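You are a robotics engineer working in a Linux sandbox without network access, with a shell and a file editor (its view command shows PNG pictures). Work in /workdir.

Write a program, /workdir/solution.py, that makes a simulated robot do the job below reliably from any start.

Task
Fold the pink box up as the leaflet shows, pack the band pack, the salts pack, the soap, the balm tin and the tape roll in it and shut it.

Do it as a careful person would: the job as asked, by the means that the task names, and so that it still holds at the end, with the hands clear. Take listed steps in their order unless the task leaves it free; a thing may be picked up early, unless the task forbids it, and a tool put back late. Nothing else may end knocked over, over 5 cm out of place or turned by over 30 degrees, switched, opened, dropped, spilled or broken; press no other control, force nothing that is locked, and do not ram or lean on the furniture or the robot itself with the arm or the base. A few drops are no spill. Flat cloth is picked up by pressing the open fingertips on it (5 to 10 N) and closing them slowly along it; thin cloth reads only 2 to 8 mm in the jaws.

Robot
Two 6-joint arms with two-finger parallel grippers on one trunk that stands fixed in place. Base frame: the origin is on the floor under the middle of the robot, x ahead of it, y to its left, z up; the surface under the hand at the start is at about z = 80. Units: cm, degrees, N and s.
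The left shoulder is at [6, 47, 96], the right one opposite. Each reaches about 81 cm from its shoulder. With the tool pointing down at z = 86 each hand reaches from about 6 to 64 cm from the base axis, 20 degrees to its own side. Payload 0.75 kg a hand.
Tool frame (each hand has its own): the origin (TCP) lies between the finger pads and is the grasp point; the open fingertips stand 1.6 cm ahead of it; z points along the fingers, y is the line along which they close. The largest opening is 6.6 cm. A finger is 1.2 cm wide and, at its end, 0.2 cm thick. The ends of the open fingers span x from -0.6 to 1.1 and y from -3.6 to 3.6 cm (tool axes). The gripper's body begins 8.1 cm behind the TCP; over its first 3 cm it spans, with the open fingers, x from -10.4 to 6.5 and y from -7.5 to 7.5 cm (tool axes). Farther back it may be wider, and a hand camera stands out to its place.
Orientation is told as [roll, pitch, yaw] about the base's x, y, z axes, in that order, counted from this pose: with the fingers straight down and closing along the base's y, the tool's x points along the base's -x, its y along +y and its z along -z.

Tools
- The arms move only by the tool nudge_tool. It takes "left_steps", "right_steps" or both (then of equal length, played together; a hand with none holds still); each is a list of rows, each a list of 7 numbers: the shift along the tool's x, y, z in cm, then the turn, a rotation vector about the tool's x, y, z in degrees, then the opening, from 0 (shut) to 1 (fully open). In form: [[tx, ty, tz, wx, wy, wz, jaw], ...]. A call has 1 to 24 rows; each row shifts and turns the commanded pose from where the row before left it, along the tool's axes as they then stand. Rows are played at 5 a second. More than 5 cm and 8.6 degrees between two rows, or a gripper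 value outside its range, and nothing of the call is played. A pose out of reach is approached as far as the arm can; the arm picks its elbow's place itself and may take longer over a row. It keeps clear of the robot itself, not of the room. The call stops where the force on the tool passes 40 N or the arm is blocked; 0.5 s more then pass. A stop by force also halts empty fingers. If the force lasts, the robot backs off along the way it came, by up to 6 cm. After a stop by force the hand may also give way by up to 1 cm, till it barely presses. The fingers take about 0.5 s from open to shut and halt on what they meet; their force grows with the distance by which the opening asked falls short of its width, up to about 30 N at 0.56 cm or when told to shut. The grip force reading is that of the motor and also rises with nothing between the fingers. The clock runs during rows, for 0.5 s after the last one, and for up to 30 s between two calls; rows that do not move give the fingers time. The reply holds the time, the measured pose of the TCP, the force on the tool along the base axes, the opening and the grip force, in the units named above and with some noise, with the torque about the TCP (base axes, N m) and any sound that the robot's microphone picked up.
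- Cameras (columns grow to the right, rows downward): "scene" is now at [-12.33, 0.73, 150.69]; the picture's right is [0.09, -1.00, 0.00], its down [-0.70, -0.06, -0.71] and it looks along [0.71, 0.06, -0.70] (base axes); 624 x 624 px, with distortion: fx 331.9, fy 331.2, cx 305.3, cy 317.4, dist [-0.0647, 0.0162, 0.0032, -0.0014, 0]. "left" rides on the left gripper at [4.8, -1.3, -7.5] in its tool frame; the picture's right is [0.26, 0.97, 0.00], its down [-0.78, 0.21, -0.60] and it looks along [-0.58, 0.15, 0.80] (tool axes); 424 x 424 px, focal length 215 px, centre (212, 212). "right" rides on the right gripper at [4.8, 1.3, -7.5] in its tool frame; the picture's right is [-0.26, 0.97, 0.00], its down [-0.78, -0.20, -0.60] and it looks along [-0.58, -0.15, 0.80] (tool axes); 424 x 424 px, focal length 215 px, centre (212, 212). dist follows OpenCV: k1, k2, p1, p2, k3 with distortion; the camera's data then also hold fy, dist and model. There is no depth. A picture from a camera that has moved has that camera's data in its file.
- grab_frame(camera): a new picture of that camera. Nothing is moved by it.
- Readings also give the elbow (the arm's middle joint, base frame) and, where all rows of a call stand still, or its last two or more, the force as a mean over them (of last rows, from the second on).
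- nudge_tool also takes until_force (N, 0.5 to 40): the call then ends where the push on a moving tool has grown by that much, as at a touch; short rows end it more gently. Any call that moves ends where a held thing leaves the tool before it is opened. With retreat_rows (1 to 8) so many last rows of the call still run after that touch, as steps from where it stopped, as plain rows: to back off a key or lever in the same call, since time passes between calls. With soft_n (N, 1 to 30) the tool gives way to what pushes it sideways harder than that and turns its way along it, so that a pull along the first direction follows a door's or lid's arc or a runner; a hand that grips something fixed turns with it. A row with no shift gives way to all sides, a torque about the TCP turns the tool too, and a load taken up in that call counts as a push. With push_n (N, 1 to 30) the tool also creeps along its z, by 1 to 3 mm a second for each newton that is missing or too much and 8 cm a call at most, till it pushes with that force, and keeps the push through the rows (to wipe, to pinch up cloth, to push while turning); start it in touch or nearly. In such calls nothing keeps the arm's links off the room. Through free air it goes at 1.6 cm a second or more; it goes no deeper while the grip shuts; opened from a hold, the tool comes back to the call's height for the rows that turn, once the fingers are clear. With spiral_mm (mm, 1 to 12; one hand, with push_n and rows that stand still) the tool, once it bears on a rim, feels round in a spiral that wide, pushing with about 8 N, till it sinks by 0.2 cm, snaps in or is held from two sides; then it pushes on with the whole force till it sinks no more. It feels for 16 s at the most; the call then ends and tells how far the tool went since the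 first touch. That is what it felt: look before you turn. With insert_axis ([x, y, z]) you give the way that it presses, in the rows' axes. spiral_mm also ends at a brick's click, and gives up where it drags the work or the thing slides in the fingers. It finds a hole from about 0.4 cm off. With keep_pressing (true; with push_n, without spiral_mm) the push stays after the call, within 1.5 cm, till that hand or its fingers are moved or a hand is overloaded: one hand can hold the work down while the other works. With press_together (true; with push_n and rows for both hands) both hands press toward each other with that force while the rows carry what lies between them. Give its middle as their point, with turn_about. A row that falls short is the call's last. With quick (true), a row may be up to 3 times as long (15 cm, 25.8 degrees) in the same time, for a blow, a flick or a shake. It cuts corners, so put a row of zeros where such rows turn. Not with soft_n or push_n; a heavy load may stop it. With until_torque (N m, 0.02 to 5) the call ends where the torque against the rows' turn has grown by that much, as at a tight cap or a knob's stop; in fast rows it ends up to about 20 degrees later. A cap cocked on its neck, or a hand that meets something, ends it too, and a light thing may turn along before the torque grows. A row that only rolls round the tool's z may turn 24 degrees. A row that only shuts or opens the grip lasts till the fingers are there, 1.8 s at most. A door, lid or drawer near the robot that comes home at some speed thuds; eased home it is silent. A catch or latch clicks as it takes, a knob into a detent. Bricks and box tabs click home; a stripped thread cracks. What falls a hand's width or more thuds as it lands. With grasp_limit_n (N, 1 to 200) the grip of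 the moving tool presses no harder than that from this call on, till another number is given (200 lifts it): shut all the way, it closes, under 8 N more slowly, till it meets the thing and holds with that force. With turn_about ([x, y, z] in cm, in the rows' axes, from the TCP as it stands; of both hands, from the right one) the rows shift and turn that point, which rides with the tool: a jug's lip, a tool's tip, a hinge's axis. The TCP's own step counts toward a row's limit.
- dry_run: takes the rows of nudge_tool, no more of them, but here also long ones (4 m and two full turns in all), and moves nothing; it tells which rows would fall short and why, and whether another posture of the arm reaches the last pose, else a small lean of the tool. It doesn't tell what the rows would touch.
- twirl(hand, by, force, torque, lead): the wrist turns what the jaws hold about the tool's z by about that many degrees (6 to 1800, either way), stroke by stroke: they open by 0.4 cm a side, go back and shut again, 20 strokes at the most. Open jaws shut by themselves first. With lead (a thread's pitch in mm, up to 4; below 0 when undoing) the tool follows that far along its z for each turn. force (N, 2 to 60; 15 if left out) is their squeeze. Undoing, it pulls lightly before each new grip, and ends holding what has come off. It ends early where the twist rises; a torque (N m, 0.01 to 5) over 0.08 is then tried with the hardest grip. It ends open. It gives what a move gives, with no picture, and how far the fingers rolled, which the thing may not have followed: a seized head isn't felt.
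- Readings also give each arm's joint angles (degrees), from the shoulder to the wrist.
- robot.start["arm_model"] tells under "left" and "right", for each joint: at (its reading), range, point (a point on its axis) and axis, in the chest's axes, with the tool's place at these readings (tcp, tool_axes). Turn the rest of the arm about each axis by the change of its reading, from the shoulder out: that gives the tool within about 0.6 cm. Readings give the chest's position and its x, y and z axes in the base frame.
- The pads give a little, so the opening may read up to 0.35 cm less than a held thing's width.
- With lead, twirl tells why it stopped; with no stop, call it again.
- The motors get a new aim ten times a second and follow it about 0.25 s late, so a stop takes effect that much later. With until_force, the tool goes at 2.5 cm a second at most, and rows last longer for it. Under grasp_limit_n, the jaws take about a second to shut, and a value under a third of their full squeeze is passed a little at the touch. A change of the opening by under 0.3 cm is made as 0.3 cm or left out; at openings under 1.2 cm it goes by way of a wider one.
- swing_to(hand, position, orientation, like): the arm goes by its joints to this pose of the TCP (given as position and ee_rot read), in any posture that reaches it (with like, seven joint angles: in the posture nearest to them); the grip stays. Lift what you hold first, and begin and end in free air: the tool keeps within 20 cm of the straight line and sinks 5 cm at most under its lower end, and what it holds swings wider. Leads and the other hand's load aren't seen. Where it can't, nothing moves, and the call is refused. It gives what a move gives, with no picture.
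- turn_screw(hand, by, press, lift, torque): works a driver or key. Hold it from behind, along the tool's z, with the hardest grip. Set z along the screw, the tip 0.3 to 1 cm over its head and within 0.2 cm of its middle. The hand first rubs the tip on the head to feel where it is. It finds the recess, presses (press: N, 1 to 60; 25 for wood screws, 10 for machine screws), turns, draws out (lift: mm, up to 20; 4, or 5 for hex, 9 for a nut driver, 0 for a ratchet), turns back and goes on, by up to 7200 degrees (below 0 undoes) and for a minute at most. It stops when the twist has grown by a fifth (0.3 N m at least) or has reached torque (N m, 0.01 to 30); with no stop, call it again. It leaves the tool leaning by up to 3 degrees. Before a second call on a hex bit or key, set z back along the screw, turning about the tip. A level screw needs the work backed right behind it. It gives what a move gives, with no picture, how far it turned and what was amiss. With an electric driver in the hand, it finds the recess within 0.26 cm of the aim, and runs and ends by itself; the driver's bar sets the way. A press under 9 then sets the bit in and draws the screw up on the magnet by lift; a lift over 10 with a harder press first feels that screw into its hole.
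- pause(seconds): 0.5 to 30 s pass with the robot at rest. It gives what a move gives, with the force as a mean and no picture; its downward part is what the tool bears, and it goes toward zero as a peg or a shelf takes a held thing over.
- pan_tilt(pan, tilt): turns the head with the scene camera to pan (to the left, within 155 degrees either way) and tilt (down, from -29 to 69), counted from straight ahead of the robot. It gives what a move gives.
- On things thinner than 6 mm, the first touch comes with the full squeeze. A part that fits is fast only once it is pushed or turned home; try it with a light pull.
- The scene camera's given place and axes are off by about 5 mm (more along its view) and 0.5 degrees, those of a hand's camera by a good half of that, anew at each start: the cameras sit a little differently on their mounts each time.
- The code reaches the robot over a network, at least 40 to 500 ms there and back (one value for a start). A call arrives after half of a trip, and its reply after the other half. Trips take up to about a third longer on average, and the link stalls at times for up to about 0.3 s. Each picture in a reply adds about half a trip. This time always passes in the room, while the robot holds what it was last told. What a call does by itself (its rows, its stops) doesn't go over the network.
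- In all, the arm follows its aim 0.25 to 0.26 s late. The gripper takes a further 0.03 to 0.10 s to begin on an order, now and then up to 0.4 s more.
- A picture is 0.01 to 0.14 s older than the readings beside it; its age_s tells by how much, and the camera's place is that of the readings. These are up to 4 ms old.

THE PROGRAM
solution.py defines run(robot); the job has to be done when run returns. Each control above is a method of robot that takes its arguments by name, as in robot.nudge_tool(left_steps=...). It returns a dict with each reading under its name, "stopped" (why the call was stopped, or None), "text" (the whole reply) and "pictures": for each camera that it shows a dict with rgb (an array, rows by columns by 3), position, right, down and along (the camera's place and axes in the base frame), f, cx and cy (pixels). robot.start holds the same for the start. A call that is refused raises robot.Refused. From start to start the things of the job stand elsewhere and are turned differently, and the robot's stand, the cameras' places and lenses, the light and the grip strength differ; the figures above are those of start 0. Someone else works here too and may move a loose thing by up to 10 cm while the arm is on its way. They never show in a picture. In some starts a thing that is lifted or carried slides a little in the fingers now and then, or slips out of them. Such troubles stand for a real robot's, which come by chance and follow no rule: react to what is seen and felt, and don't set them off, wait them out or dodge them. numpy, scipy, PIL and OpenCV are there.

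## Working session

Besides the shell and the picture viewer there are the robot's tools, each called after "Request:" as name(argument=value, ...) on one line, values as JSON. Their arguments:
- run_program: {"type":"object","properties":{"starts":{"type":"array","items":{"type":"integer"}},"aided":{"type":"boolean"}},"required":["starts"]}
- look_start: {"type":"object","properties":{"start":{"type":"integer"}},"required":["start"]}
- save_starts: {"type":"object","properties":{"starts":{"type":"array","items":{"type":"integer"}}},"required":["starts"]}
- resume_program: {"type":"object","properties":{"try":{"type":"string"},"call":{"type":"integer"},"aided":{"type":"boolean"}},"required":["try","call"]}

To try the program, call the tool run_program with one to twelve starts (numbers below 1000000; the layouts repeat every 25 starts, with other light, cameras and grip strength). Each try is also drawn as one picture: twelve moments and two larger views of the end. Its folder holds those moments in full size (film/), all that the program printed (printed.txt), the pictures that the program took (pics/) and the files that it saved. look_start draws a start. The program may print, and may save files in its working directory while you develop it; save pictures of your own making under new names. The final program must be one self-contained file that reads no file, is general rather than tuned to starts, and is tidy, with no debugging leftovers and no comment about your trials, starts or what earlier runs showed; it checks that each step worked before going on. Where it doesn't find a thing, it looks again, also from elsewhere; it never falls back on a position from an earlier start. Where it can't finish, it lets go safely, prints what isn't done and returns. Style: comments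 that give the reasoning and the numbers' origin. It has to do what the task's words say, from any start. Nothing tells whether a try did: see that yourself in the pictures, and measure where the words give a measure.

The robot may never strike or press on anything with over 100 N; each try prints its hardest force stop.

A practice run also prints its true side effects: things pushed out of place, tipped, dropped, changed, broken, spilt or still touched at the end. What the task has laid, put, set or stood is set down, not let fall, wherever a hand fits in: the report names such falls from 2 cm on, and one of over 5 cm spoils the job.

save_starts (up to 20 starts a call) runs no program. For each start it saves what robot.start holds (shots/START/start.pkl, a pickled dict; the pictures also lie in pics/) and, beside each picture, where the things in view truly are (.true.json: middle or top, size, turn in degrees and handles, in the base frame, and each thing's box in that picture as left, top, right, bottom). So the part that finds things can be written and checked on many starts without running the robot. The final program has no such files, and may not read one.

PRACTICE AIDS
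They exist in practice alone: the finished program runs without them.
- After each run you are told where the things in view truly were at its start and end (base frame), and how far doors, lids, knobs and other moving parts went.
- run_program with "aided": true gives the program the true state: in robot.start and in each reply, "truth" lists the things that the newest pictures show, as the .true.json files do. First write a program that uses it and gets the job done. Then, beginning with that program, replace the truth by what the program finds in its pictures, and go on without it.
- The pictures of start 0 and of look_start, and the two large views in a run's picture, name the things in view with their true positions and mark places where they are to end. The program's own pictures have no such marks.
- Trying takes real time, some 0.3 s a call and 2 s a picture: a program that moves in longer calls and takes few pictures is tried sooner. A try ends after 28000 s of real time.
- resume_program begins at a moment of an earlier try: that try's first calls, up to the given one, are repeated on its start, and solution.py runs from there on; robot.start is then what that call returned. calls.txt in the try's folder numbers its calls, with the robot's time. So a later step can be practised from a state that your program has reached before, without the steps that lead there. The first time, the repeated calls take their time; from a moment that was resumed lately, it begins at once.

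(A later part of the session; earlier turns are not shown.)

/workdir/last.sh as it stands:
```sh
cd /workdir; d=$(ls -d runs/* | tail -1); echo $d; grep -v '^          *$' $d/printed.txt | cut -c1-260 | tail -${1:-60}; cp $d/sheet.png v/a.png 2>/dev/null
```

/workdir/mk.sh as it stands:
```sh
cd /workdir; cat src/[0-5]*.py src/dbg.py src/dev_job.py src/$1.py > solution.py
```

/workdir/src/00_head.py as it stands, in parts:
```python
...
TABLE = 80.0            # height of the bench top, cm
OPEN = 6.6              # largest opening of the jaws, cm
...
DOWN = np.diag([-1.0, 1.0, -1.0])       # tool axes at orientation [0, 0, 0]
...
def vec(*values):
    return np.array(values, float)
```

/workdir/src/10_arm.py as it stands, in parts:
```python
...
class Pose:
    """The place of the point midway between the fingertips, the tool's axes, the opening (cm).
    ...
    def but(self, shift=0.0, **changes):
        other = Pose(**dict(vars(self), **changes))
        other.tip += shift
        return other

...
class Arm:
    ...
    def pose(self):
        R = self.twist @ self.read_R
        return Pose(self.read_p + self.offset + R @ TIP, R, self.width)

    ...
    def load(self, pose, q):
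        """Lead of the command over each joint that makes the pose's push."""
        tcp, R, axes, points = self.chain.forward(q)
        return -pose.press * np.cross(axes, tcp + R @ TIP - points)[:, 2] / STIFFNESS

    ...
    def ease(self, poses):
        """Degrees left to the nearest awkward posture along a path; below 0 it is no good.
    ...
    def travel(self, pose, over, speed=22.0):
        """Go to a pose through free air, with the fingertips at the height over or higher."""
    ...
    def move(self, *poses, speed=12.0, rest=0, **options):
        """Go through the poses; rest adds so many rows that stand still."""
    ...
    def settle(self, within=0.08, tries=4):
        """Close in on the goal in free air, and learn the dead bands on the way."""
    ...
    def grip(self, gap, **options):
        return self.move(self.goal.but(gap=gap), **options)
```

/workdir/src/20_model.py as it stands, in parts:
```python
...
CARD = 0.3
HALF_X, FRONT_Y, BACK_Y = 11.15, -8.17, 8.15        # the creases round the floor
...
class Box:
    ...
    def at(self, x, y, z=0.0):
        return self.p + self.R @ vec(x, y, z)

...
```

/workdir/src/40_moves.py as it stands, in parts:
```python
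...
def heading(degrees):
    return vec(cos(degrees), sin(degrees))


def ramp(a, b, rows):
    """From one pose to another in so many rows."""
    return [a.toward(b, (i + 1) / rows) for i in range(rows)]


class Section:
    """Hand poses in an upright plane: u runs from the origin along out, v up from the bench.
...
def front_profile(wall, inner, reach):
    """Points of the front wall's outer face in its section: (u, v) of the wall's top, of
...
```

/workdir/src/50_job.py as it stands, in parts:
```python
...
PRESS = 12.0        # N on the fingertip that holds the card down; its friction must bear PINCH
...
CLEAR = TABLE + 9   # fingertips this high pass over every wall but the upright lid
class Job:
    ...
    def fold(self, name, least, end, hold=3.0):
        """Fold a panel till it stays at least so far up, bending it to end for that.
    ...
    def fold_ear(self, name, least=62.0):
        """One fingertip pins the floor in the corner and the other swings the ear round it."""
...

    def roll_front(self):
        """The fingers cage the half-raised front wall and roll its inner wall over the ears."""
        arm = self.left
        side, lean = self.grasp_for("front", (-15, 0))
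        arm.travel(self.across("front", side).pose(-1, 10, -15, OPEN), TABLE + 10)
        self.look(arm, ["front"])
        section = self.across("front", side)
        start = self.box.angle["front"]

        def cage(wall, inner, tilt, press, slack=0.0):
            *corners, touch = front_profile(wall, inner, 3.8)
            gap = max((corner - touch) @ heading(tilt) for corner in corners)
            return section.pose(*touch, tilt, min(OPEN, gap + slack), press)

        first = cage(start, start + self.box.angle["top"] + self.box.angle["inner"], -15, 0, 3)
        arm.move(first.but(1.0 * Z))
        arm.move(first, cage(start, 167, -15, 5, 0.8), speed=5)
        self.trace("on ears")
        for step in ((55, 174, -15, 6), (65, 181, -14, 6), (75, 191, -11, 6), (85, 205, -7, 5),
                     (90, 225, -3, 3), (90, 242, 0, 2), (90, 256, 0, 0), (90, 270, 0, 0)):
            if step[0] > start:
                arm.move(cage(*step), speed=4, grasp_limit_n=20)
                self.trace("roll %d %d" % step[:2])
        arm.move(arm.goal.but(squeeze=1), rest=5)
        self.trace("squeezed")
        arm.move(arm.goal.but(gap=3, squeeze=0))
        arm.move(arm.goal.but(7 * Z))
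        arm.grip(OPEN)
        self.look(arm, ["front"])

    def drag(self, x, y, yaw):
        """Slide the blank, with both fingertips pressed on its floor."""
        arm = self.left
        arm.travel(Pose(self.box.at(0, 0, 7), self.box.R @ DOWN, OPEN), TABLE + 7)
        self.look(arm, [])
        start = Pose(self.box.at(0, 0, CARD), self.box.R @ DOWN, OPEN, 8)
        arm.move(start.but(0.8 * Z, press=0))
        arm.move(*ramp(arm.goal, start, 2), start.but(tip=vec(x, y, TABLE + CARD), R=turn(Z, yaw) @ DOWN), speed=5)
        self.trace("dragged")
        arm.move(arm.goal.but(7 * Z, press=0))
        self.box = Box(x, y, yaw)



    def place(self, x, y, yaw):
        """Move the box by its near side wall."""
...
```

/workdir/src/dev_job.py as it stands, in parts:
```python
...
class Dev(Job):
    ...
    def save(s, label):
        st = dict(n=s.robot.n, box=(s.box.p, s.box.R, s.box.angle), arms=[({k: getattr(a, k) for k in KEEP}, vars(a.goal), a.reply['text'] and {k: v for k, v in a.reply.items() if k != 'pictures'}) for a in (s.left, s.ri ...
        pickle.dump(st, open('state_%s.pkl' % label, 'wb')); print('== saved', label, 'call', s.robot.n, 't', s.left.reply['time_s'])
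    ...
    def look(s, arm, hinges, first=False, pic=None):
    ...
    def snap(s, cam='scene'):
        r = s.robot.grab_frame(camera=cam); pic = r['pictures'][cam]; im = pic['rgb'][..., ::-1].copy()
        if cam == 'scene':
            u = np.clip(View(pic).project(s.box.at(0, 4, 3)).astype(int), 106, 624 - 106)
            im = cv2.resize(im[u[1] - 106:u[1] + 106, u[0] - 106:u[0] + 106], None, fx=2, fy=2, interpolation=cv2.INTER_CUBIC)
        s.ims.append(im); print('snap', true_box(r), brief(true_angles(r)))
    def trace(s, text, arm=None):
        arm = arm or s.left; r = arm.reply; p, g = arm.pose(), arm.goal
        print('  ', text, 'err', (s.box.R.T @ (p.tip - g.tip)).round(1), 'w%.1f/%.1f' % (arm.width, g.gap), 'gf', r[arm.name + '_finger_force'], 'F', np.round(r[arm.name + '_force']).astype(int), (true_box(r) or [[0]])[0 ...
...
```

```bash
cd /workdir && cat src/30_vision.py src/dbg.py dev.py
```

```text
# ---------------------------------------------------------------- pictures

def sample(image, uv):
    """Bilinear lookup at pixel coordinates of any shape."""
    flat = np.ascontiguousarray(uv, np.float32).reshape(-1, uv.shape[-2], 2)
    out = cv2.remap(image, flat, None, cv2.INTER_LINEAR, borderMode=cv2.BORDER_REPLICATE)
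    return out.reshape(uv.shape[:-1] + image.shape[2:])


def disc(radius):
    return cv2.getStructuringElement(cv2.MORPH_ELLIPSE, (2 * radius + 1,) * 2)


class View:
    """A picture with the best guess of where its camera truly was."""

    def __init__(self, picture, arm=None):
        self.arm, self.rgb = arm, np.asarray(picture["rgb"])
        self.f = vec(picture["f"], picture.get("fy", picture["f"]))
        self.centre = vec(picture["cx"], picture["cy"]) - 0.5
        self.dist = np.array(picture.get("dist", np.zeros(5)), float)
        self.p = np.array(picture["position"], float)
        self.R = orthonormal(np.array([picture[k] for k in ("right", "down", "along")]).T)
        self.pivot = self.p
        if arm:
            self.read = arm.read_p, arm.read_R
            lever = self.p - arm.read_p + arm.read_R @ arm.mount
            self.pivot = arm.read_p + arm.offset
            self.p, self.R = self.pivot + arm.twist @ lever, arm.twist @ self.R
        self.given = self.p, self.R
        # Logarithms make the contrasts independent of exposure and colour cast.
        log = np.log(cv2.GaussianBlur(self.rgb.astype(np.float32), (0, 0), 0.8) + 12)
        self.log = log
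        self.light = log.mean(2)
        self.pink = log[..., 0] + log[..., 2] - 2 * log[..., 1]
        # The robot is nearly black: broad dark patches may hide anything.
        bright = np.percentile(self.rgb.max(2), 90)
        dark = (cv2.blur(self.rgb.max(2), (3, 3)) < 0.42 * bright) & (self.pink < 0.22)
        self.dark = cv2.morphologyEx(dark.astype(np.uint8), cv2.MORPH_OPEN, disc(3))
        self.hidden = cv2.dilate(self.dark, disc(4))
        if arm:
            pose = arm.pose()
            for s in (-1, 1):
                tip = pose.tip + pose.R @ vec(0, s * pose.gap / 2, -0.2)
                cv2.circle(self.hidden, tuple(int(v) for v in self.project(tip)), 16, 1, -1)

    def depth(self, points):
        return (points - self.p) @ self.R[:, 2]

    def project(self, points):
        c = (points - self.p) @ self.R
        xy = np.clip(c[..., :2] / np.maximum(c[..., 2:], 1e-3), -2, 2)
        if self.dist.any():
            k1, k2, p1, p2, k3 = self.dist
            x, y = xy[..., 0], xy[..., 1]
            r2 = x * x + y * y
            k = 1 + r2 * (k1 + r2 * (k2 + r2 * k3))
            xy = np.stack([x * k + 2 * p1 * x * y + p2 * (r2 + 2 * x * x),
                           y * k + 2 * p2 * x * y + p1 * (r2 + 2 * y * y)], -1)
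        return xy * self.f + self.centre

    def rays(self, uv):
        K = np.array([[self.f[0], 0, self.centre[0]], [0, self.f[1], self.centre[1]], [0, 0, 1]])
        xy = cv2.undistortPoints(np.array(uv, float).reshape(-1, 1, 2), K, self.dist)[:, 0]
        return np.c_[xy, np.ones(len(xy))] @ self.R.T

    def inside(self, uv, margin=3):
        return ((uv > margin) & (uv < vec(*self.light.shape[::-1]) - 1 - margin)).all(-1)

    def shift(self, spin, move):
        """Correct the camera's pose by a turn about its pivot and a shift."""
        R = rot(spin)
        self.p, self.R = self.pivot + move + R @ (self.p - self.pivot), R @ self.R
        self.pivot = self.pivot + move

    def correction(self):
        """Turn and shift of the camera since the picture was taken."""
        p, R = self.given
        spin = self.R @ R.T
        return rotvec(spin), self.p - p - (np.eye(3) - spin.T) @ (self.p - self.pivot)

    def from_above(self, image, xs, ys, z):
        """The image laid on a level grid, and which cells it shows."""
        grid = np.stack([*np.meshgrid(xs, ys), np.full((len(ys), len(xs)), z)], -1)
        uv = self.project(grid)
        return sample(image, uv), self.inside(uv) & (self.depth(grid) > 2)


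def find_mount(view):
    """The hand camera's offset on its mount, from where it sees the open fingertips.

    The outlines are those of the fingers in the left camera; the right one is its mirror.
    """
    arm = view.arm
    outlines = ([(104, 151.3), (139.2, 148.2), (137.3, 169.5), (118.3, 203.5)],
                [(277.5, 242.6), (271.5, 200.6), (279.6, 183.6), (312.6, 202.6)])
    light = view.light if arm.name == "left" else view.light[:, ::-1].copy()
    shifts = np.stack(np.meshgrid(*[np.arange(-16, 16.1, 0.5)] * 2), -1)
    across, targets = [], []
    for side, outline in zip((-1, 1), np.array(outlines)):
        score = 0.0
        for a, b in zip(outline[:-1], outline[1:]):
            n = unit(vec(b[1] - a[1], a[0] - b[0]))
            uv = shifts[:, :, None] + np.linspace(a, b, 14)[2:-2]
            score = score + (sample(light, uv + n) - sample(light, uv - n)).mean(-1)
        uv = outline[1:3].mean(0) + shifts.reshape(-1, 2)[score.argmax()]
        if arm.name == "right":
            uv[0], side = light.shape[1] - 1 - uv[0], -side
        ray = unit(view.rays(uv)[0])
        pose = arm.pose()
        across.append(np.eye(3) - np.outer(ray, ray))
        targets.append(across[-1] @ (pose.tip + side * pose.gap / 2 * pose.R[:, 1] - view.p))
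    move = np.linalg.lstsq(np.vstack(across), np.concatenate(targets), rcond=None)[0]
    return arm.mount + arm.pose().R.T @ move


def find_blank(view):
    """The flat blank in a scene picture: its outline is slid and turned over the pink."""
    cell = 0.5
    xs, ys = np.arange(-10, 110, cell), np.arange(-50, 100, cell)
    pink, seen = view.from_above(view.pink, xs, ys, TABLE)
    seen &= view.from_above(view.dark, xs, ys, TABLE)[0] == 0
    # The card reads about 0.35 and the bench about -0.15.
    vote = (np.clip((pink - 0.1) / 0.15, -1, 1) * seen).astype(np.float32)
    best = (-np.inf,)
    for yaw in range(-180, 180, 3):
        shape = np.zeros((145, 145), np.uint8)
        for panel in PANELS.values():
            corners = panel.outline @ turn(Z, yaw)[:2, :2].T / cell + 72
            cv2.fillPoly(shape, [np.round(corners * 16).astype(np.int32)], 1, shift=4)
        template = 2.0 * shape - cv2.dilate(shape, disc(5))
        _, score, _, (i, j) = cv2.minMaxLoc(
            cv2.matchTemplate(vote, template.astype(np.float32), cv2.TM_CCORR))
        best = max(best, (score / np.abs(template).sum(), xs[i + 72], ys[j + 72], yaw))
    return Box(*best[1:]), best[0]


# ---------------------------------------------------------------- fitting the model

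def edge_samples():
    """Points along the cut edges and creases: panel, place, direction, normal, is crease."""
    rows = []
    for name, panel in PANELS.items():
        for crease, edges in enumerate((panel.cuts, panel.creases)):
            for a, b, n in edges:
                length = np.linalg.norm(b - a)
                count = max(1, round(length / (1.4 if length > 8 else 0.8)))
                rows += [(list(PANELS).index(name), *(a + (b - a) * (i + 0.5) / count),
                          *unit(b - a), *n, crease) for i in range(count) if length > 1]
    return np.array(rows)


SAMPLES = edge_samples()
OWNER, IS_CREASE = SAMPLES[:, 0].astype(int), SAMPLES[:, 7] > 0


def lineage(name):
    return [] if name == "floor" else [name] + lineage(PANELS[name].parent)


MOVED_BY = np.array([[hinge in lineage(name) for hinge in HINGES] for name in PANELS])


def covered(points, owner, eye, frames):
    """Which points another panel hides from the eye."""
    out = np.zeros(len(points), bool)
    for k, (name, panel) in enumerate(PANELS.items()):
        R, t = frames[name]
        e, local = (eye - t) @ R, (points - t) @ R
        face = CARD if e[2] > CARD / 2 else 0.0
        behind = (face - local[:, 2]) * np.sign(e[2] - face) > 0.12
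        f = (e[2] - face) / np.where(behind, e[2] - local[:, 2], 1.0)
        hit = e[:2] + f[:, None] * (local[:, :2] - e[:2])
        sides = np.roll(panel.hull, -1, 0) - panel.hull
        d = hit[:, None] - panel.hull
        within = (sides[:, 0] * d[..., 1] - sides[:, 1] * d[..., 0]) / np.hypot(*sides.T)
        out |= behind & (within.min(1) > -0.05) & (owner != k)
    return out


class Edges:
    """The model's edges as one view should see them."""

    def __init__(self, view, box, only=None):
        frames = box.frames()
        Rs = np.array([frames[name][0] for name in PANELS])[OWNER]
        ts = np.array([frames[name][1] for name in PANELS])[OWNER]
        flat = np.c_[SAMPLES[:, 1:3], np.full(len(SAMPLES), CARD / 2)]
        middle = np.einsum("nij,nj->ni", Rs, flat) + ts
        facing = np.einsum("ni,ni->n", view.p - middle, Rs[:, :, 2])
        # What shows is the outline of the face that is turned to the camera.
        points = middle + np.sign(facing)[:, None] * CARD / 2 * Rs[:, :, 2]
        uv = view.project(points)
        along = view.project(points + 0.05 * np.einsum("nij,nj->ni", Rs[:, :, :2], SAMPLES[:, 3:5]))
        out = view.project(points + 0.05 * np.einsum("nij,nj->ni", Rs[:, :, :2], SAMPLES[:, 5:7]))
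        along, out = (along - uv) / 0.05, (out - uv) / 0.05
        stretch = np.linalg.norm(along, axis=1)
        along /= stretch[:, None] + 1e-9
        normal = np.c_[along[:, 1], -along[:, 0]]
        scale = (normal * out).sum(1)           # pixels a cm, across the edge
        normal *= np.sign(scale)[:, None]
        angles = np.array([box.angle.get(name, 0.0) for name in PANELS])[OWNER]
        keep = view.inside(uv) & (view.depth(points) > 3) & (stretch > 1.2)
        keep &= ~IS_CREASE | ((facing > 0) & (np.abs(angles) < 100) & (np.abs(scale) > 2))
        if only is not None:
            keep &= only[OWNER]
        keep[keep] = ~covered(points[keep], OWNER[keep], view.p, frames)
        self.view, self.frames, self.index = view, frames, np.flatnonzero(keep)
        self.owner, self.crease, self.scale = OWNER[keep], IS_CREASE[keep], np.abs(scale[keep])
        self.points, self.uv = points[keep], uv[keep]
        self.along, self.normal, self.angle = along[keep], normal[keep], angles[keep]

    def response(self, offsets):
        """How much the picture looks like each edge (0 to 1), at offsets across it."""
        view = self.view
        uv = self.uv[:, None] + offsets[None, :, None] * self.normal[:, None]
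        n, t = self.normal[:, None], self.along[:, None]

        def strip(image, across):
            return sum(sample(image, uv + across * n + k * t) for k in (-2.0, 0.0, 2.0)) / 3

        # A cut edge has card on its inner side and something else, or other light, beyond.
        pink_in, pink_out = strip(view.pink, -1.3), strip(view.pink, 1.3)
        step = strip(view.light, -1.1) - strip(view.light, 1.1)
        cut = (np.maximum(pink_in - pink_out, 0) / 0.25 + np.abs(step) / 0.12)
        cut *= np.clip((strip(view.pink, -2.5) - 0.05) / 0.15, 0, 1)
        # A crease is a faint dark band about half a centimetre wide.
        half = np.clip(0.42 * self.scale, 2, 9)[:, None, None]
        band = (strip(view.light, -half) + strip(view.light, half)) / 2 - strip(view.light, 0)
        fold = np.maximum(band, 0) / 0.03 * (np.minimum(pink_in, pink_out) > 0.15)
        value = np.where(self.crease[:, None], fold, cut)
        known = view.inside(uv) & (sample(view.hidden, uv) == 0)
        return value / (1 + value) * known, known

    def by_motion(self):
        """Pixels across each edge for a cm of motion of its point, along the base axes."""
        return np.stack([((self.view.project(self.points + 0.01 * e) - self.uv)
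                          * self.normal).sum(1) / 0.01 for e in np.eye(3)], 1)


def fit(views, box, loose=None, slide=0.5, spin=1.5, lift=0.0, reach=(12, 7, 4, 2.5, 2.5)):
    """Move the model, and correct the cameras, till its edges lie on those of the pictures.

    loose gives the creases that may have changed, each with its spread in degrees; slide
    (cm), spin and lift (degrees) are the spreads of the box's pose. Returns the new box,
    with box.found, the share of each panel's edges in view that was found, and
    box.spread, what is left of the creases' spreads.
    """
    loose = loose or {}
    before, box = box, box.copy()
    free = [h for h in HINGES if h in loose]
    spreads = [[math.radians(lift) + 1e-5] * 2 + [math.radians(spin) + 1e-5]
               + [slide + 1e-4] * 2 + [0.2 * lift + 1e-4], np.radians([loose[h] for h in free])]
    spreads = np.concatenate(spreads + [view.spread for view in views])
    first = 6 + len(free)
    for width in reach:
        offsets = np.linspace(-width, width, int(min(61, 6 * width + 1)) | 1)
        rows, misses, weights, owners = [], [], [], []
        for k, view in enumerate(views):
            edges = Edges(view, box)
            if not len(edges.uv):
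                continue
            value, known = edges.response(offsets)
            peak = np.zeros_like(known)
            peak[:, 1:-1] = ((value[:, 1:-1] >= value[:, :-2]) & (value[:, 1:-1] > value[:, 2:])
                             & known[:, :-2] & known[:, 2:])
            liked = value * peak * np.exp(-0.5 * (offsets / width) ** 2)
            best, i = liked.argmax(1), np.arange(len(value))
            a, b, c = (value[i, np.clip(best + d, 0, len(offsets) - 1)] for d in (-1, 0, 1))
            fine = np.clip(0.5 * (a - c) / np.minimum(a - 2 * b + c, -1e-6), -0.5, 0.5)
            weight = np.clip((b * peak[i, best] - 0.25) / 0.3, 0, 1)
            weight *= np.where(edges.crease, np.where(np.abs(edges.angle) < 20, 0.5, 0.15), 1.0)
            g = edges.by_motion()
            J = np.zeros((len(g), len(spreads)))
            J[:, :3], J[:, 3:6] = np.cross(edges.points - box.p, g), g
            for j, hinge in enumerate(free):
                R, t = edges.frames[hinge]
                panel = PANELS[hinge]
                J[:, 6 + j] = (np.cross(edges.points - R @ panel.pivot - t, g) @ (R @ panel.axis)
                               * MOVED_BY[edges.owner, HINGES.index(hinge)])
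            J[:, first + 6 * k:first + 6 * k + 6] = -np.c_[np.cross(edges.points - view.pivot, g), g]
            shown = known[:, len(offsets) // 2] | (weight > 0)
            rows.append(J[shown])
            misses.append((offsets[best] + fine * (offsets[1] - offsets[0]))[shown])
            weights.append(weight[shown])
            owners.append(np.where(edges.crease, -1, edges.owner)[shown])
        if not rows:
            raise Trouble("the box is out of sight")
        J, miss, weight, owner = (np.concatenate(v) for v in (rows, misses, weights, owners))
        gone = np.concatenate([rotvec(box.R @ before.R.T), box.p - before.p,
                               np.radians([box.angle[h] - before.angle[h] for h in free])]
                              + [np.concatenate(view.correction()) for view in views])
        d = np.zeros(len(spreads))
        for tight in (1.0, 0.7, 0.5, 0.35, 0.3, 0.3):
            # Neighbouring samples err alike, so each counts as if it were 2 px off.
            w = weight / (1 + ((miss - J @ d) / (tight * width)) ** 2) ** 2 / max(2, width / 3) ** 2
            H = (J.T * w) @ J + np.diag(spreads ** -2.0)
            d = np.linalg.solve(H, (J.T * w) @ miss - gone / spreads ** 2)
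        box.R, box.p = rot(d[:3]) @ box.R, box.p + d[3:6]
        for j, hinge in enumerate(free):
            box.angle[hinge] += math.degrees(d[6 + j])
        for k, view in enumerate(views):
            view.shift(*d[first + 6 * k:first + 6 * k + 6].reshape(2, 3))
    good = (weight > 0) & (np.abs(miss - J @ d) < 1.5)
    box.found = {name: (int(good[owner == k].sum()), int((owner == k).sum()))
                 for k, name in enumerate(PANELS)}
    box.quality = float(good.mean()) if len(good) else 0.0
    box.count = int(good.sum())
    left = np.degrees(np.sqrt(np.diag(np.linalg.inv(H))))
    box.spread = dict(zip(free, left[6:first]))
    return box


import pickle, time
np.set_printoptions(precision=2, suppress=True, linewidth=220)
def draw(view, box, k=1.5, text=''):
    im = cv2.resize(view.rgb[..., ::-1].copy(), None, fx=k, fy=k, interpolation=cv2.INTER_CUBIC)
    if box is not None:
        e = Edges(view, box)
        if len(e.uv):
            v, known = e.response(np.array([-1., 0, 1]))
            for uv, c, val, kn in zip(e.uv, e.crease, v.max(1), known[:, 1]):
                col = (128, 128, 128) if not kn else (0, 0, 255) if val < .3 else (255, 100, 0) if c else (0, 200, 0)
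                cv2.circle(im, tuple(int(round(x * 8)) for x in (uv + .5) * k - .5), 12, col, -1, cv2.LINE_AA, 3)
    for i, t in enumerate(text.split('\n')):
        cv2.putText(im, t, (3, 14 + 15 * i), 0, .45, (0, 0, 0), 3); cv2.putText(im, t, (3, 14 + 15 * i), 0, .45, (0, 255, 255), 1)
    return im
TRUE = {'left side': 'side-', 'right side': 'side+', 'left front ear': 'front ear-', 'right front ear': 'front ear+', 'left back ear': 'back ear-', 'right back ear': 'back ear+',
        'front wall': 'front', 'wall top': 'top', 'inner wall': 'inner', 'back wall': 'back', 'lid': 'lid', 'lid flap': 'flap', 'left lid wing': 'wing-', 'right lid wing': 'wing+'}
def true_angles(reply):
    return {TRUE[d['name'][9:]]: d['now'] for d in reply.get('truth', []) if d['name'][9:] in TRUE and d['name'].startswith('pink box')}
def true_box(reply):
    for d in reply.get('truth', []):
        if d['name'] == 'pink box': return d['centre'], d['yaw'], d['tilt']
def brief(a, least=1.5): return ' '.join('%s=%.0f' % (k.replace(' ear', 'E'), v) for k, v in a.items() if abs(v) >= least)
# offline helpers
import glob,pickle,json,sys
for f in sorted(glob.glob('/workdir/src/[0-5]*.py')): exec(compile(open(f).read(),f,'exec'))
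exec(open('/workdir/src/dbg.py').read())
def truth(i):
    t={}
    for c in ('scene','left','right'):
        t.update({d['name']:d for d in json.load(open(f'/workdir/shots/{i}/pics/000_{c}.true.json'))['things']})
    return t
class Fake:
    def __init__(s,start): s.start=start
def tile(ims,n,path='/workdir/v/a.png'):
    H=max(i.shape[0] for i in ims);W=max(i.shape[1] for i in ims)
    ims=[np.pad(i,((0,H-i.shape[0]),(0,W-i.shape[1]),(0,0))) for i in ims]
    while len(ims)%n: ims.append(ims[0]*0)
    cv2.imwrite(path,np.vstack([np.hstack(ims[i:i+n]) for i in range(0,len(ims),n)]))
```

View /workdir/start0/pics/000_scene.png

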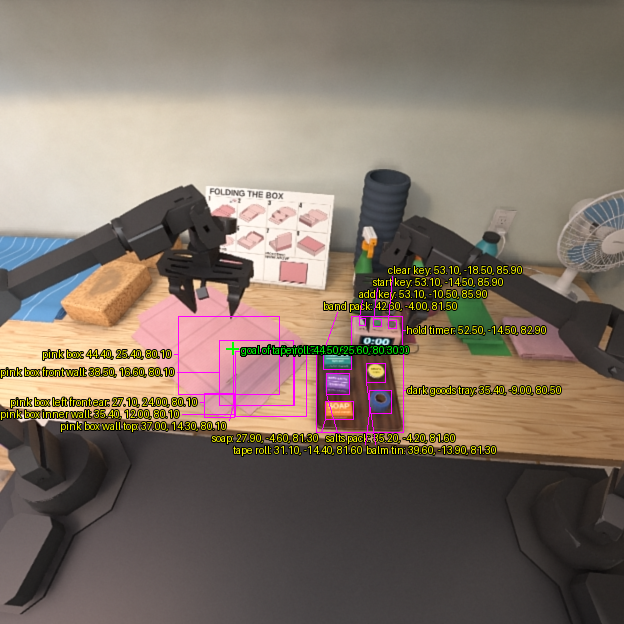

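```bash
cd /workdir && python3 - <<'E'
import re
s=open('src/50_job.py').read()
a=s.index('    def roll_front(self):'); b=s.index('    def drag(self')
new='''    def roll_front(self):
        """Raise the front wall and roll its inner wall over the ears till the tabs click.

        The wall springs back, so the right hand holds it up, with the inner wall half
        over, till the left hand has come from pinning the floor and squeezes it home.
        """
        left, right = self.left, self.right

        def section(x, side):
            return Section(self.box.at(x, FRONT_Y), self.box.R @ -Y, side)

        def vee(side, wall, gap, up=3.0, off=0.0):
            """The lower fingertip is on the wall's outer face, so far up it."""
            lower = vec(0, CARD / 2) + up * heading(wall) + (CARD / 2 + off) * heading(wall - 90)
            return section(-8.5, side).pose(*(lower - gap * heading(tilt)), tilt, gap)

        tilt = -42.0
        side = max((1, -1), key=lambda s: right.ease([vee(s, 45, OPEN), vee(s, 90, 2)]))
        print(side, [right.ease([vee(s, 45, OPEN), vee(s, 90, 2)]) for s in (1, -1)])
        pin = Pose(self.box.at(4, 4, CARD), self.box.R @ DOWN, 3.0, PRESS + 3)
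        left.travel(pin.but(8 * Z, press=0), CLEAR)
        self.look(left, ["front"])
        pin.tip = self.box.at(4, 4, CARD)
        left.move(pin.but(0.8 * Z, press=0))
        left.move(*ramp(left.goal, pin, 3))
        wall = self.box.angle["front"]
        right.travel(vee(side, wall, OPEN, 9.0, 0.6), TABLE + 14)
        self.look(right, ["front"], first=True)
        right.move(vee(side, wall, OPEN, 6.0, 0.6))
        right.settle(0.15)
        right.move(vee(side, wall, OPEN, 3.0, 0.6), speed=6)
        self.trace("vee", right)
        right.move(*[vee(side, a, OPEN) for a in np.linspace(wall, 92, 6)], speed=4, rest=2)
        self.trace("wall up", right)
        self.snap("right")
        right.move(*[vee(side, 92, gap, up) for gap, up in ((5.5, 2.8), (4.5, 2.6), (3.5, 2.3), (2.7, 2.3))], speed=2, rest=2)
        self.trace("half over", right)
        self.snap("right"); self.save("half")

        def cage(inner, slack=0.0):
            *corners, touch = front_profile(90, inner, 3.8)
            return section(8.5, self.left_side).pose(touch[0] - slack, touch[1], 0, CARD / 2 - touch[0] + 2 * slack)

        self.left_side = 1 if section(0, 1).R[:, 0] @ X < 0 else -1
        left.move(*ramp(left.goal, pin.but(0.8 * Z, press=0), 2), pin.but(8.5 * Z, press=0))
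        self.trace("unpinned")
        wide = cage(215, 1.1)
        left.move(wide.but(6 * Z))
        left.settle(0.15)
        self.snap("left")
        left.move(wide, speed=6)
        self.trace("straddled")
        left.move(*[cage(a) for a in (225, 240)], speed=2, grasp_limit_n=200)
        self.trace("240")
        right.move(vee(side, 92, 4.0, 2.3, 0.5))
        right.move(right.goal.but(-8 * right.goal.R[:, 2]))
        left.move(*[cage(a) for a in (255, 270)], speed=2)
        self.trace("270")
        left.move(left.goal.but(squeeze=OPEN), rest=5)
        self.trace("squeezed")
        left.move(left.goal.but(gap=3, squeeze=0))
        left.move(left.goal.but(7 * Z))
        left.grip(OPEN)
        right.travel(Pose([30, -35, 105], DOWN, OPEN), 100)
        self.look(left, ["front", "top", "inner"])

'''
open('src/50_job.py','w').write(s[:a]+new+s[b:])
E
cat > src/x7.py <<'E'
def script(J):
    J.load('019_start16', 'drag')
    J.fold('side-', 85, 150, 10); J.save('side-')
    J.place(39.5, 24, 0)
    J.fold('side+', 85, 150, 10); J.save('sides')
    for e in ('front ear+', 'back ear+'): J.fold_ear(e)
    J.place(44, 24, 0)
    for e in ('front ear-', 'back ear-'): J.fold_ear(e)
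    J.snap(); J.save('ears')
    J.place(39.5, 22, 0)
    J.fold('inner', 75, 160); J.snap(); J.save('inner')
    J.fold('front', 40, 88); J.snap(); J.save('front')
    J.place(39.5, 24, 0); J.save('placed')
    J.roll_front(); J.snap(); J.save('roll')
E
sh mk.sh x7; head -8 runs/019_start16/calls.txt | cut -c1-200
```

```text
1 2.8 s nudge_tool
2 5.9 s nudge_tool
3 6.0 s grab_frame
4 7.5 s nudge_tool
5 10.2 s nudge_tool
6 11.4 s nudge_tool
7 15.6 s nudge_tool
8 15.7 s grab_frame
```

Request:
resume_program(try="runs/019_start16", call=6, aided=true)

```text
start 16: the program ran to its end; ended at 570 s after 300 calls; force stops 5, the hardest at 44 N; side effects: none; picture: runs/025_start16/film.png
truly, at the start (base frame, cm): pink box middle [49.6, 24.3, 80.1], turned -3.0 degrees; band pack middle [48.5, -4.4, 81.5], turned -87.0 degrees; pink box inside top [49.6, 24.5, 80.3], turned -3.0 degrees; salts pack middle [41.1, -4.2, 81.6], turned -94.0 degrees; soap middle [33.8, -4.3, 81.3], turned -88.0 degrees; balm tin middle [45.0, -14.2, 81.3], turned -90.0 degrees; tape roll middle [36.5, -14.2, 81.6], turned -90.0 degrees; dark goods tray middle [41.0, -9.0, 80.5], turned -90.0 degrees; add key middle [58.1, -10.5, 85.9], slid to -0.0 (shut 0.0, open 0.2); start key middle [58.1, -14.5, 85.9], slid to -0.0 (shut 0.0, open 0.2); pink box left front ear middle [35.4, 14.3, 80.1], turned to -0.0 degrees (shut 90.0, open 0.0); pink box left side middle [36.0, 25.0, 80.1], turned to 0.0 degrees (shut 90.0, open 0.0); clear key middle [58.1, -18.5, 85.9], slid to -0.0 (shut 0.0, open 0.2); hold timer middle [57.5, -14.5, 82.9], turned -90.0 degrees; pink box left back ear middle [36.6, 35.6, 80.1], turned to 0.0 degrees (shut 90.0, open 0.0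); strap ring middle [54.7, -24.5, 80.2], turned 0.0 degrees
truly, at the end (base frame, cm): pink box middle [43.2, 31.8, 80.2], turned 11.0 degrees; band pack middle [48.5, -4.4, 81.5], turned -87.0 degrees; pink box inside top [43.2, 32.0, 80.3], turned 11.0 degrees; salts pack middle [41.1, -4.2, 81.6], turned -94.0 degrees; soap middle [33.8, -4.3, 81.3], turned -88.0 degrees; balm tin middle [45.0, -14.2, 81.3], turned -90.0 degrees; tape roll middle [36.5, -14.2, 81.6], turned -90.0 degrees; pink box inner wall middle [46.2, 16.2, 81.3], turned to -0.1 degrees (shut 90.0, open 0.0); pink box wall top middle [45.7, 18.7, 80.3], turned to 22.7 degrees (shut 90.0, open 0.0); pink box front wall middle [45.2, 21.4, 80.1], turned to 0.0 degrees (shut 90.0, open 0.0); pink box left front ear middle [36.3, 21.6, 82.9], turned to 71.3 degrees (shut 90.0, open 0.0); pink box right front ear middle [53.6, 25.1, 83.2], turned to 74.4 degrees (shut 90.0, open 0.0); pink box left side middle [32.0, 29.7, 82.6], turned to 83.8 degrees (shut 90.0, open 0.0); pink box right side middle [54.7, 34.0, 82.6], turned to 77.3 degrees (shut 90.0, open 0.0); middle bench drawer middle [50.0, 25.0, 66.8], slid to 0.0 (shut 0.0, open 36.0); pink box right back ear middle [50.5, 41.9, 83.1], turned to 75.0 degrees (shut 90.0, open 0.0)
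truly, parts that move: add key slides from 0 (shut) to 2 (open) mm: -0 at the start, -0 to -0 on the way, -0 at the end; start key slides from 0 (shut) to 2 (open) mm: -0 at the start, -0 to -0 on the way, -0 at the end; pink box left front ear turns from 90 (shut) to 0 (open) degrees: -0 at the start, -45.2 to 135.8 on the way, 71.3 at the end; pink box left side turns from 90 (shut) to 0 (open) degrees: 0 at the start, 0 to 150.8 on the way, 83.8 at the end; clear key slides from 0 (shut) to 2 (open) mm: -0 at the start, -0 to -0 on the way, -0 at the end; pink box left back ear turns from 90 (shut) to 0 (open) degrees: 0 at the start, -45.1 to 133.2 on the way, 67.9 at the end; pink box back wall turns from 90 (shut) to 0 (open) degrees: 0 at the start, -0.1 to 0.5 on the way, -0 at the end; pink box front wall turns from 90 (shut) to 0 (open) degrees: 0 at the start, -3.7 to 0.2 on the way, 0 at the end
```

```bash
cd /workdir && sh last.sh 130
```

```text
runs/025_start16
look 8 q0.97 107 tw [-1.9  1.   4.4] box [44.5 26.4] -5.2 ([44.4, 26.3], -5.0) side-=0
   pinch slid 0.34 spare -0.57 amiss 0.0 err [-0.2  0.2 -0.1] w5.5/6.6 gf 6.6 F [-7  5  9] [44.2, 26.3] 
   stroke 63 err [ 0.4  0.  -1.2] w1.8/4.7 gf 0.1 F [-10   4   4] [44.2, 26.1] 
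look 16 q0.96 105 tw [-1.9  1.1  4.4] box [44.6 26. ] -5.0 ([44.5, 26.0], -5.0) side-=0
   pinch slid 0.15 spare -0.43 amiss 0.0 err [-0.   0.1  0. ] w5.6/6.6 gf 8.0 F [-6  6 10] [44.4, 26.0] 
   stroke 63 err [ 0.5  0.1 -1.3] w1.6/4.8 gf 0.0 F [-8  5  2] [44.3, 25.8] 
look 25 q0.98 109 tw [-2.   1.   4.6] box [44.5 25.8] -5.0 ([44.5, 25.8], -5.0) side-=0
   pinch slid 0.05 spare -0.29 amiss 0.0 err [ 0.  0. -0.] w5.8/6.6 gf 8.2 F [-7  6 14] [44.4, 25.8] 
   stroke 63 err [ 0.5  0.  -1.2] w2.0/5.0 gf 0.0 F [-8  4  4] [44.4, 25.6] 
look 32 q0.97 108 tw [-2.   1.   4.4] box [44.7 25.5] -5.0 ([44.7, 25.5], -5.0) side-=0
   pinch slid 0.05 spare -0.15 amiss 0.0 err [0.1 0.1 0. ] w5.9/6.6 gf 5.4 F [-5  8 15] [44.6, 25.5] 
   stroke 63 err [ 0.5  0.2 -1.3] w1.6/5.1 gf 0.0 F [-8  4  3] [44.5, 25.3] side-=2
look 41 q0.94 104 tw [-2.   1.   4.9] box [44.9 25.4] -4.1 ([44.9, 25.3], -4.0) side-=2
   pinch slid 0.10 spare -0.20 amiss 0.0 err [0.1 0.1 0. ] w5.8/6.6 gf 6.6 F [-4  8 12] [44.8, 25.3] 
   stroke 65 err [ 0.6  0.1 -0.9] w3.0/5.0 gf 0.1 F [-5  4  9] [45.1, 25.0] side-=18
look 48 q0.88 98 tw [-2.1  0.9  4.9] box [45.2 24.9] -4.0 ([45.2, 24.9], -4.0) side-=18
   pinch slid 0.14 spare -0.11 amiss 0.0 err [0.1 0.  0. ] w6.0/6.6 gf 6.0 F [-4  5 12] [45.1, 24.9] 
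   stroke 81 err [ 0.2  0.1 -0.1] w4.8/4.8 gf 4.9 F [-14   8  25] [45.4, 24.8] side-=80
look 55 q0.88 94 tw [-1.9  1.3  4.6] box [45.2 24.8] -3.9 ([45.2, 24.9], -4.0) side-=38
   pinch slid 0.39 spare -1.09 amiss 0.0 err [ 0.2 -0.  -0. ] w5.0/6.6 gf 5.3 F [-5  9 13] [45.0, 24.8] side-=46
   stroke 143 err [ 0.1  0.1 -0.1] w1.1/1.1 gf 5.4 F [-8  2 24] [45.3, 24.7] side-=137 backE-=-4 frontE-=-4
look 63 q0.96 88 tw [-2.   1.1  4.5] box [45.3 24.6] -4.0 ([45.3, 24.6], -4.0) side-=81
   stroke 150 err [ 0.3 -0.1 -0.2] w2.4/2.5 gf 2.4 F [-4  2 19] [45.9, 24.3] side-=151 backE-=-45 frontE-=-45
look 70 q0.95 95 tw [-2.   1.2  4.5] box [45.6 24.5] -4.0 ([45.6, 24.5], -4.0) side-=90
== saved side- call 70 t 136.9
look 73 q0.86 91 tw [-1.7  0.5  4.6] box [45.6 24.4] -4.0 ([45.6, 24.5], -4.0) side-=90
look 81 q0.83 79 tw [-1.5  0.7  4.8] box [40.2 24.1] -0.0 ([40.1, 24.1], 0.0) side-=87
look 83 q0.92 78 tw [-2.2  0.5  4.1] box [40. 24.] 0.0 ([40.1, 24.1], 0.0) side+=0
   pinch slid 0.30 spare -0.10 amiss 0.0 err [-0.2 -0.  -0. ] w6.0/6.6 gf 8.3 F [-10   7  22] [40.2, 24.1] 
   stroke 63 err [-1.4 -0.6 -1.8] w0.0/5.2 gf 0.1 F [-2 -3 15] [40.4, 24.5] side+=5
look 92 q0.92 72 tw [-2.5  0.4  4.2] box [39.9 24.5] -0.1 ([40.0, 24.6], 0.0) side+=5
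   pinch slid 0.06 spare 0.25 amiss 0.0 err [-0.4 -0.1 -0.1] w6.3/6.6 gf 8.1 F [ 9 -5 15] [40.0, 24.6] 
   stroke 68 err [-0.3 -0.8  0.1] w5.1/5.4 gf 6.8 F [ 7 -2 21] [39.4, 24.7] side+=68
look 101 q0.83 65 tw [-2.4  0.9  3.6] box [39.4 24.8] 0.1 ([39.4, 24.8], 0.0) side+=32
   pinch slid 0.08 spare 0.10 amiss 0.0 err [-0.5  0.1 -0.1] w6.2/6.6 gf 5.9 F [-13   8  26] [39.5, 24.7] 
   stroke 144 err [-0.2 -0.7  0.4] w1.4/0.9 gf 5.8 F [ 2 -1 25] [39.2, 24.8] side+=139 frontE+=-9 backE+=-9
look 109 q0.77 46 tw [-2.3  0.5  3.5] box [39.3 24.8] 1.1 ([39.3, 24.8], 1.0) side+=82
   stroke 150 err [-0.4 -0.7  0.2] w2.3/2.5 gf 0.8 F [ 1 -3 24] [39.2, 24.9] side+=155 frontE+=-59 backE+=-59
look 116 q0.82 67 tw [-2.3  0.8  3.7] box [39.3 24.8] 1.0 ([39.3, 24.8], 1.0) side+=92
== saved sides call 116 t 234.8
look 118 q0.82 100 tw [-2.2  1.   3.4] box [39.4 24.9] 1.2 ([39.3, 24.8], 1.0) front ear+=-32
   ear err [0.1 0.1 0. ] w0.6/0.4 gf 24.0 F [-9  6 22] [41.0, 27.2] frontE+=143 side+=76 backE+=-19
look 124 q0.77 77 tw [-2.   0.9  4.1] box [41.2 27.2] -15.1 ([41.1, 27.3], -15.0) front ear+=75
look 126 q0.72 51 tw [-2.3  0.3  4. ] box [41.1 27.2] -15.0 ([41.1, 27.3], -15.0) back ear+=-23
   ear err [-0.3 -0.6 -0.1] w0.5/0.4 gf 0.1 F [-6  1 21] [41.3, 27.1] backE+=141
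look 132 q0.89 81 tw [-2.3  0.3  4. ] box [41.4 26.2] -17.0 ([41.4, 26.2], -17.0) back ear+=76
look 135 q0.81 74 tw [-2.   0.1  5. ] box [41.5 26.2] -17.2 ([41.4, 26.2], -17.0) side-=87
look 143 q0.87 81 tw [-1.7  0.7  5.1] box [43.9 24. ] -1.0 ([43.9, 24.0], -1.0) side-=90
look 145 q0.84 94 tw [-1.5  0.6  4.7] box [43.9 24. ] -1.0 ([43.9, 24.0], -1.0) front ear-=-23
   STOP 147 stopped in row 9 (left hand): the force on the tool passed its limit at 43 N (the readings are from after the 
   ear err [0. 0. 0.] w6.3/0.4 gf 1.5 F [-2  1  1] [44.1, 24.1] frontE-=20 side-=100 front=-2
look 150 q0.64 108 tw [-1.2  1.   4.6] box [41.9 29.7] 24.8 ([42.1, 29.6], 25.0) front ear-=38
look 152 q0.65 81 tw [-0.8  0.9  4.5] box [42.  29.6] 25.0 ([42.1, 29.6], 25.0) front ear-=38
   ear err [-0.3  0.2 -0. ] w0.4/0.4 gf 6.1 F [ 6 -4 13] [41.7, 30.1] frontE-=136 side-=86
look 158 q0.74 137 tw [-1.5  1.3  4.8] box [41.8 30. ] 23.9 ([41.9, 30.0], 24.0) front ear-=72
look 160 q0.85 105 tw [-1.7  1.   4.9] box [41.9 30.1] 23.9 ([41.9, 30.0], 24.0) back ear-=-23
   STOP 162 stopped in row 5 (left hand): the force on the tool passed its limit at 40 N (the readings are from after the 
   ear err [0. 0. 0.] w6.5/0.4 gf 0.1 F [3 1 7] [42.1, 30.0] backE-=-7 side-=89
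look 166 q0.81 140 tw [-1.2  0.5  4.2] box [42.3 27.5] 20.1 ([42.1, 27.6], 20.0) back ear-=29
look 168 q0.95 127 tw [-1.5  1.   4.2] box [42.  27.6] 20.0 ([42.1, 27.6], 20.0) back ear-=29
   STOP 170 stopped in row 7 (left hand): the force on the tool passed its limit at 40 N (the readings are from after the 
   ear err [0. 0. 0.] w6.5/0.4 gf 0.1 F [4 0 8] [42.5, 27.5] 
   STOP 171 stopped in row 16 (left hand): the force on the tool passed its limit at 44 N (the readings are from after the
look 173 q0.63 68 tw [-1.   0.4  4.4] box [42.5 25. ] 18.0 ([42.4, 25.1], 18.0) back ear-=29
look 175 q0.96 131 tw [-1.5  1.1  4.2] box [42.3 25.1] 18.0 ([42.4, 25.1], 18.0) back ear-=29
   STOP 177 stopped in row 24 (left hand): the force on the tool passed its limit at 40 N (the readings are from after the
   ear err [0. 0. 0.] w0.5/0.4 gf 7.7 F [-4  1  3] [42.7, 25.0] backE-=133 side-=85
look 180 q0.75 140 tw [-1.4  0.7  4.1] box [42.7 24.1] 14.0 ([42.6, 24.1], 14.0) back ear-=68
snap ([42.6, 24.1, 80.2], 14.0, 0) backE-=68 side-=83 frontE-=72 backE+=75 side+=75
== saved ears call 181 t 355.4
look 183 q0.81 76 tw [-1.3  0.8  4.5] box [42.6 24. ] 14.0 ([42.6, 24.1], 14.0) side-=83
look 191 q0.67 65 tw [-1.   1.   5.1] box [40.2 22.3] 1.9 ([40.3, 22.3], 2.0) side-=83
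look 193 q0.77 90 tw [-1.3  1.1  4.5] box [40.3 22.2] 2.1 ([40.3, 22.3], 2.0) top=1 inner=0
   pinch slid 0.06 spare 0.27 amiss 0.0 err [-0.1  0.3 -0.1] w6.3/6.6 gf 6.4 F [-14  20  28] [40.3, 22.2] 
   stroke 64 err [-1.1 -0.1 -0.5] w5.6/5.6 gf 6.3 F [-7 -2 29] [40.3, 22.4] inner=14 top=50
look 202 q0.79 89 tw [-1.4  1.2  4.2] box [40.4 22.3] 2.1 ([40.4, 22.3], 2.0) top=22 inner=-1
   pinch slid 0.01 spare 0.29 amiss 0.0 err [-0.4  0.1 -0.2] w6.4/6.6 gf 5.7 F [-10  10  26] [40.6, 21.8] 
   stroke 84 err [-1.2 -0.1 -0.6] w5.0/5.1 gf 7.8 F [-5 -1 29] [40.6, 22.0] inner=12 top=76
look 209 q0.76 89 tw [-1.6  1.1  3.8] box [40.7 22.3] 2.1 ([40.7, 22.3], 2.0) top=31 inner=0
   pinch slid 0.26 spare 0.10 amiss 0.0 err [-0.3  0.3 -0.2] w6.2/6.6 gf 5.9 F [-18  17  29] [40.9, 22.0] 
   stroke 143 err [-1.1 -0.1 -0.5] w0.8/0.8 gf 14.2 F [-6 -1 28] [40.9, 22.1] top=150 frontE-=89 frontE+=89 side+=77
look 217 q0.81 80 tw [-1.6  0.6  3.3] box [41.3 22.1] 3.1 ([41.3, 22.1], 3.0) top=85 inner=2
snap ([41.3, 22.1, 80.2], 3.0, 0) inner=2 top=85 frontE-=72 frontE+=75 side-=84 side+=77
== saved inner call 218 t 420.4
look 220 q0.75 85 tw [-1.5  1.   4.1] box [41.3 22.1] 2.8 ([41.3, 22.1], 3.0) front=-0
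   pinch slid 1.34 spare -1.22 amiss 0.0 err [-0.1 -0.5  0. ] w4.8/6.6 gf 3.6 F [-5  2 20] [41.6, 22.7] top=1
   stroke 61 err [-1.   0.6 -2.2] w0.0/4.3 gf 0.0 F [ 3 -7 14] [41.6, 22.6] top=25
look 229 q0.73 95 tw [-1.5  1.   3.8] box [41.7 23.3] 4.1 ([41.7, 23.3], 4.0) front=0
   pinch slid 1.35 spare -1.11 amiss 0.0 err [-0.2 -0.5  0. ] w4.9/6.6 gf 3.2 F [-6  0 18] [41.3, 23.3] top=1
   stroke 61 err [-1.1  0.8 -2.2] w0.0/4.4 gf 0.0 F [ 2 -6 11] [41.3, 23.4] 
look 238 q0.74 95 tw [-1.6  0.8  4. ] box [41.6 24.1] 5.0 ([41.6, 24.1], 5.0) front=0
   pinch slid 1.51 spare -1.17 amiss 0.0 err [ 0.  -0.5  0.1] w4.9/6.6 gf 2.2 F [-2  0 17] [41.8, 23.8] top=1
   stroke 61 err [-1.   0.7 -2.2] w0.0/4.3 gf 0.0 F [ 4 -7 12] [41.6, 23.9] 
look 247 q0.69 87 tw [-1.6  0.6  4.2] box [41.9 24.8] 5.0 ([41.9, 24.8], 5.0) front=0
   pinch slid 1.43 spare -1.17 amiss 0.0 err [-0.2 -0.6  0.1] w4.9/6.6 gf 2.6 F [-5  1 17] [42.0, 24.9] top=1
   stroke 61 err [-1.2  0.7 -2.2] w0.0/4.3 gf 16.1 F [ 2 -5 12] [41.9, 25.0] 
look 256 q0.73 97 tw [-1.7  0.9  4.2] box [42.3 25.9] 6.0 ([42.3, 25.9], 6.0) front=0
   pinch slid 1.32 spare -0.94 amiss 0.0 err [-0.2 -0.7  0.1] w5.1/6.6 gf 4.4 F [  9 -11  24] [42.4, 25.8] top=1
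   stroke 61 err [-1.1  0.8 -2.2] w0.0/4.5 gf 9.4 F [ 2 -5 10] [42.3, 25.8] 
look 264 q0.72 93 tw [-1.6  0.9  4.2] box [42.5 26.6] 7.0 ([42.5, 26.6], 7.0) front=0
   pinch slid 1.39 spare -1.14 amiss 0.0 err [-0.1 -0.6  0.1] w4.9/6.6 gf 1.8 F [-1 -4 18] [42.5, 26.8] top=1
   stroke 61 err [-1.2  0.7 -2.2] w0.0/4.3 gf 9.0 F [ 3 -5 12] [42.4, 26.8] 
look 272 q0.77 97 tw [-1.7  0.9  4.2] box [42.7 27.8] 8.0 ([42.7, 27.8], 8.0) front=-0
   pinch slid 1.60 spare -1.36 amiss 0.0 err [-0.2 -0.6  0.1] w4.7/6.6 gf 1.3 F [-7  2 17] [42.8, 28.1] top=2
   stroke 61 err [-1.1  0.6 -2.1] w0.0/4.1 gf 6.5 F [ 4 -5 10] [42.8, 28.2] 
look 281 q0.73 95 tw [-1.7  0.8  3.9] box [43.  29.1] 8.1 ([43.0, 29.1], 8.0) front=0
   pinch slid 1.53 spare -1.20 amiss 0.0 err [-0.2 -0.8  0.1] w4.8/6.6 gf 2.0 F [-8  0 19] [43.2, 29.1] top=1
   stroke 61 err [-1.   0.6 -2.1] w0.0/4.3 gf 0.0 F [ 2 -5 10] [43.2, 29.1] 
look 290 q0.70 90 tw [-1.7  0.6  3.8] box [43.2 30. ] 9.1 ([43.1, 30.0], 9.0) front=-0
   pinch slid 1.50 spare -1.11 amiss 0.0 err [-0.2 -0.8  0.1] w4.9/6.6 gf 3.6 F [-4 -2 19] [43.2, 30.1] top=1
   stroke 61 err [-0.9  0.5 -2.1] w0.0/4.4 gf 0.1 F [ 2 -4 10] [43.3, 30.0] 
look 298 q0.74 96 tw [-1.7  0.5  4. ] box [43.3 31. ] 9.9 ([43.3, 31.0], 10.0) front=0
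   pinch slid 1.40 spare -1.11 amiss 0.0 err [-0.1 -0.7  0.1] w4.9/6.6 gf 3.3 F [ 7 -8 22] [43.2, 31.1] top=1
   stroke 61 err [-0.9  0.7 -2.2] w0.0/4.4 gf 0.0 F [ 2 -5  9] [43.2, 31.1] 
Traceback (most recent call last):
  File "solution.py", line 1151, in run
    try: script(J)
         ~~~~~~^^^
  File "solution.py", line 1166, in script
    J.fold('front', 40, 88); J.snap(); J.save('front')
    ~~~~~~^^^^^^^^^^^^^^^^^
  File "solution.py", line 924, in fold
    raise Trouble("the %s panel would not fold" % name)
<run_path>.Trouble: the front panel would not fold
```

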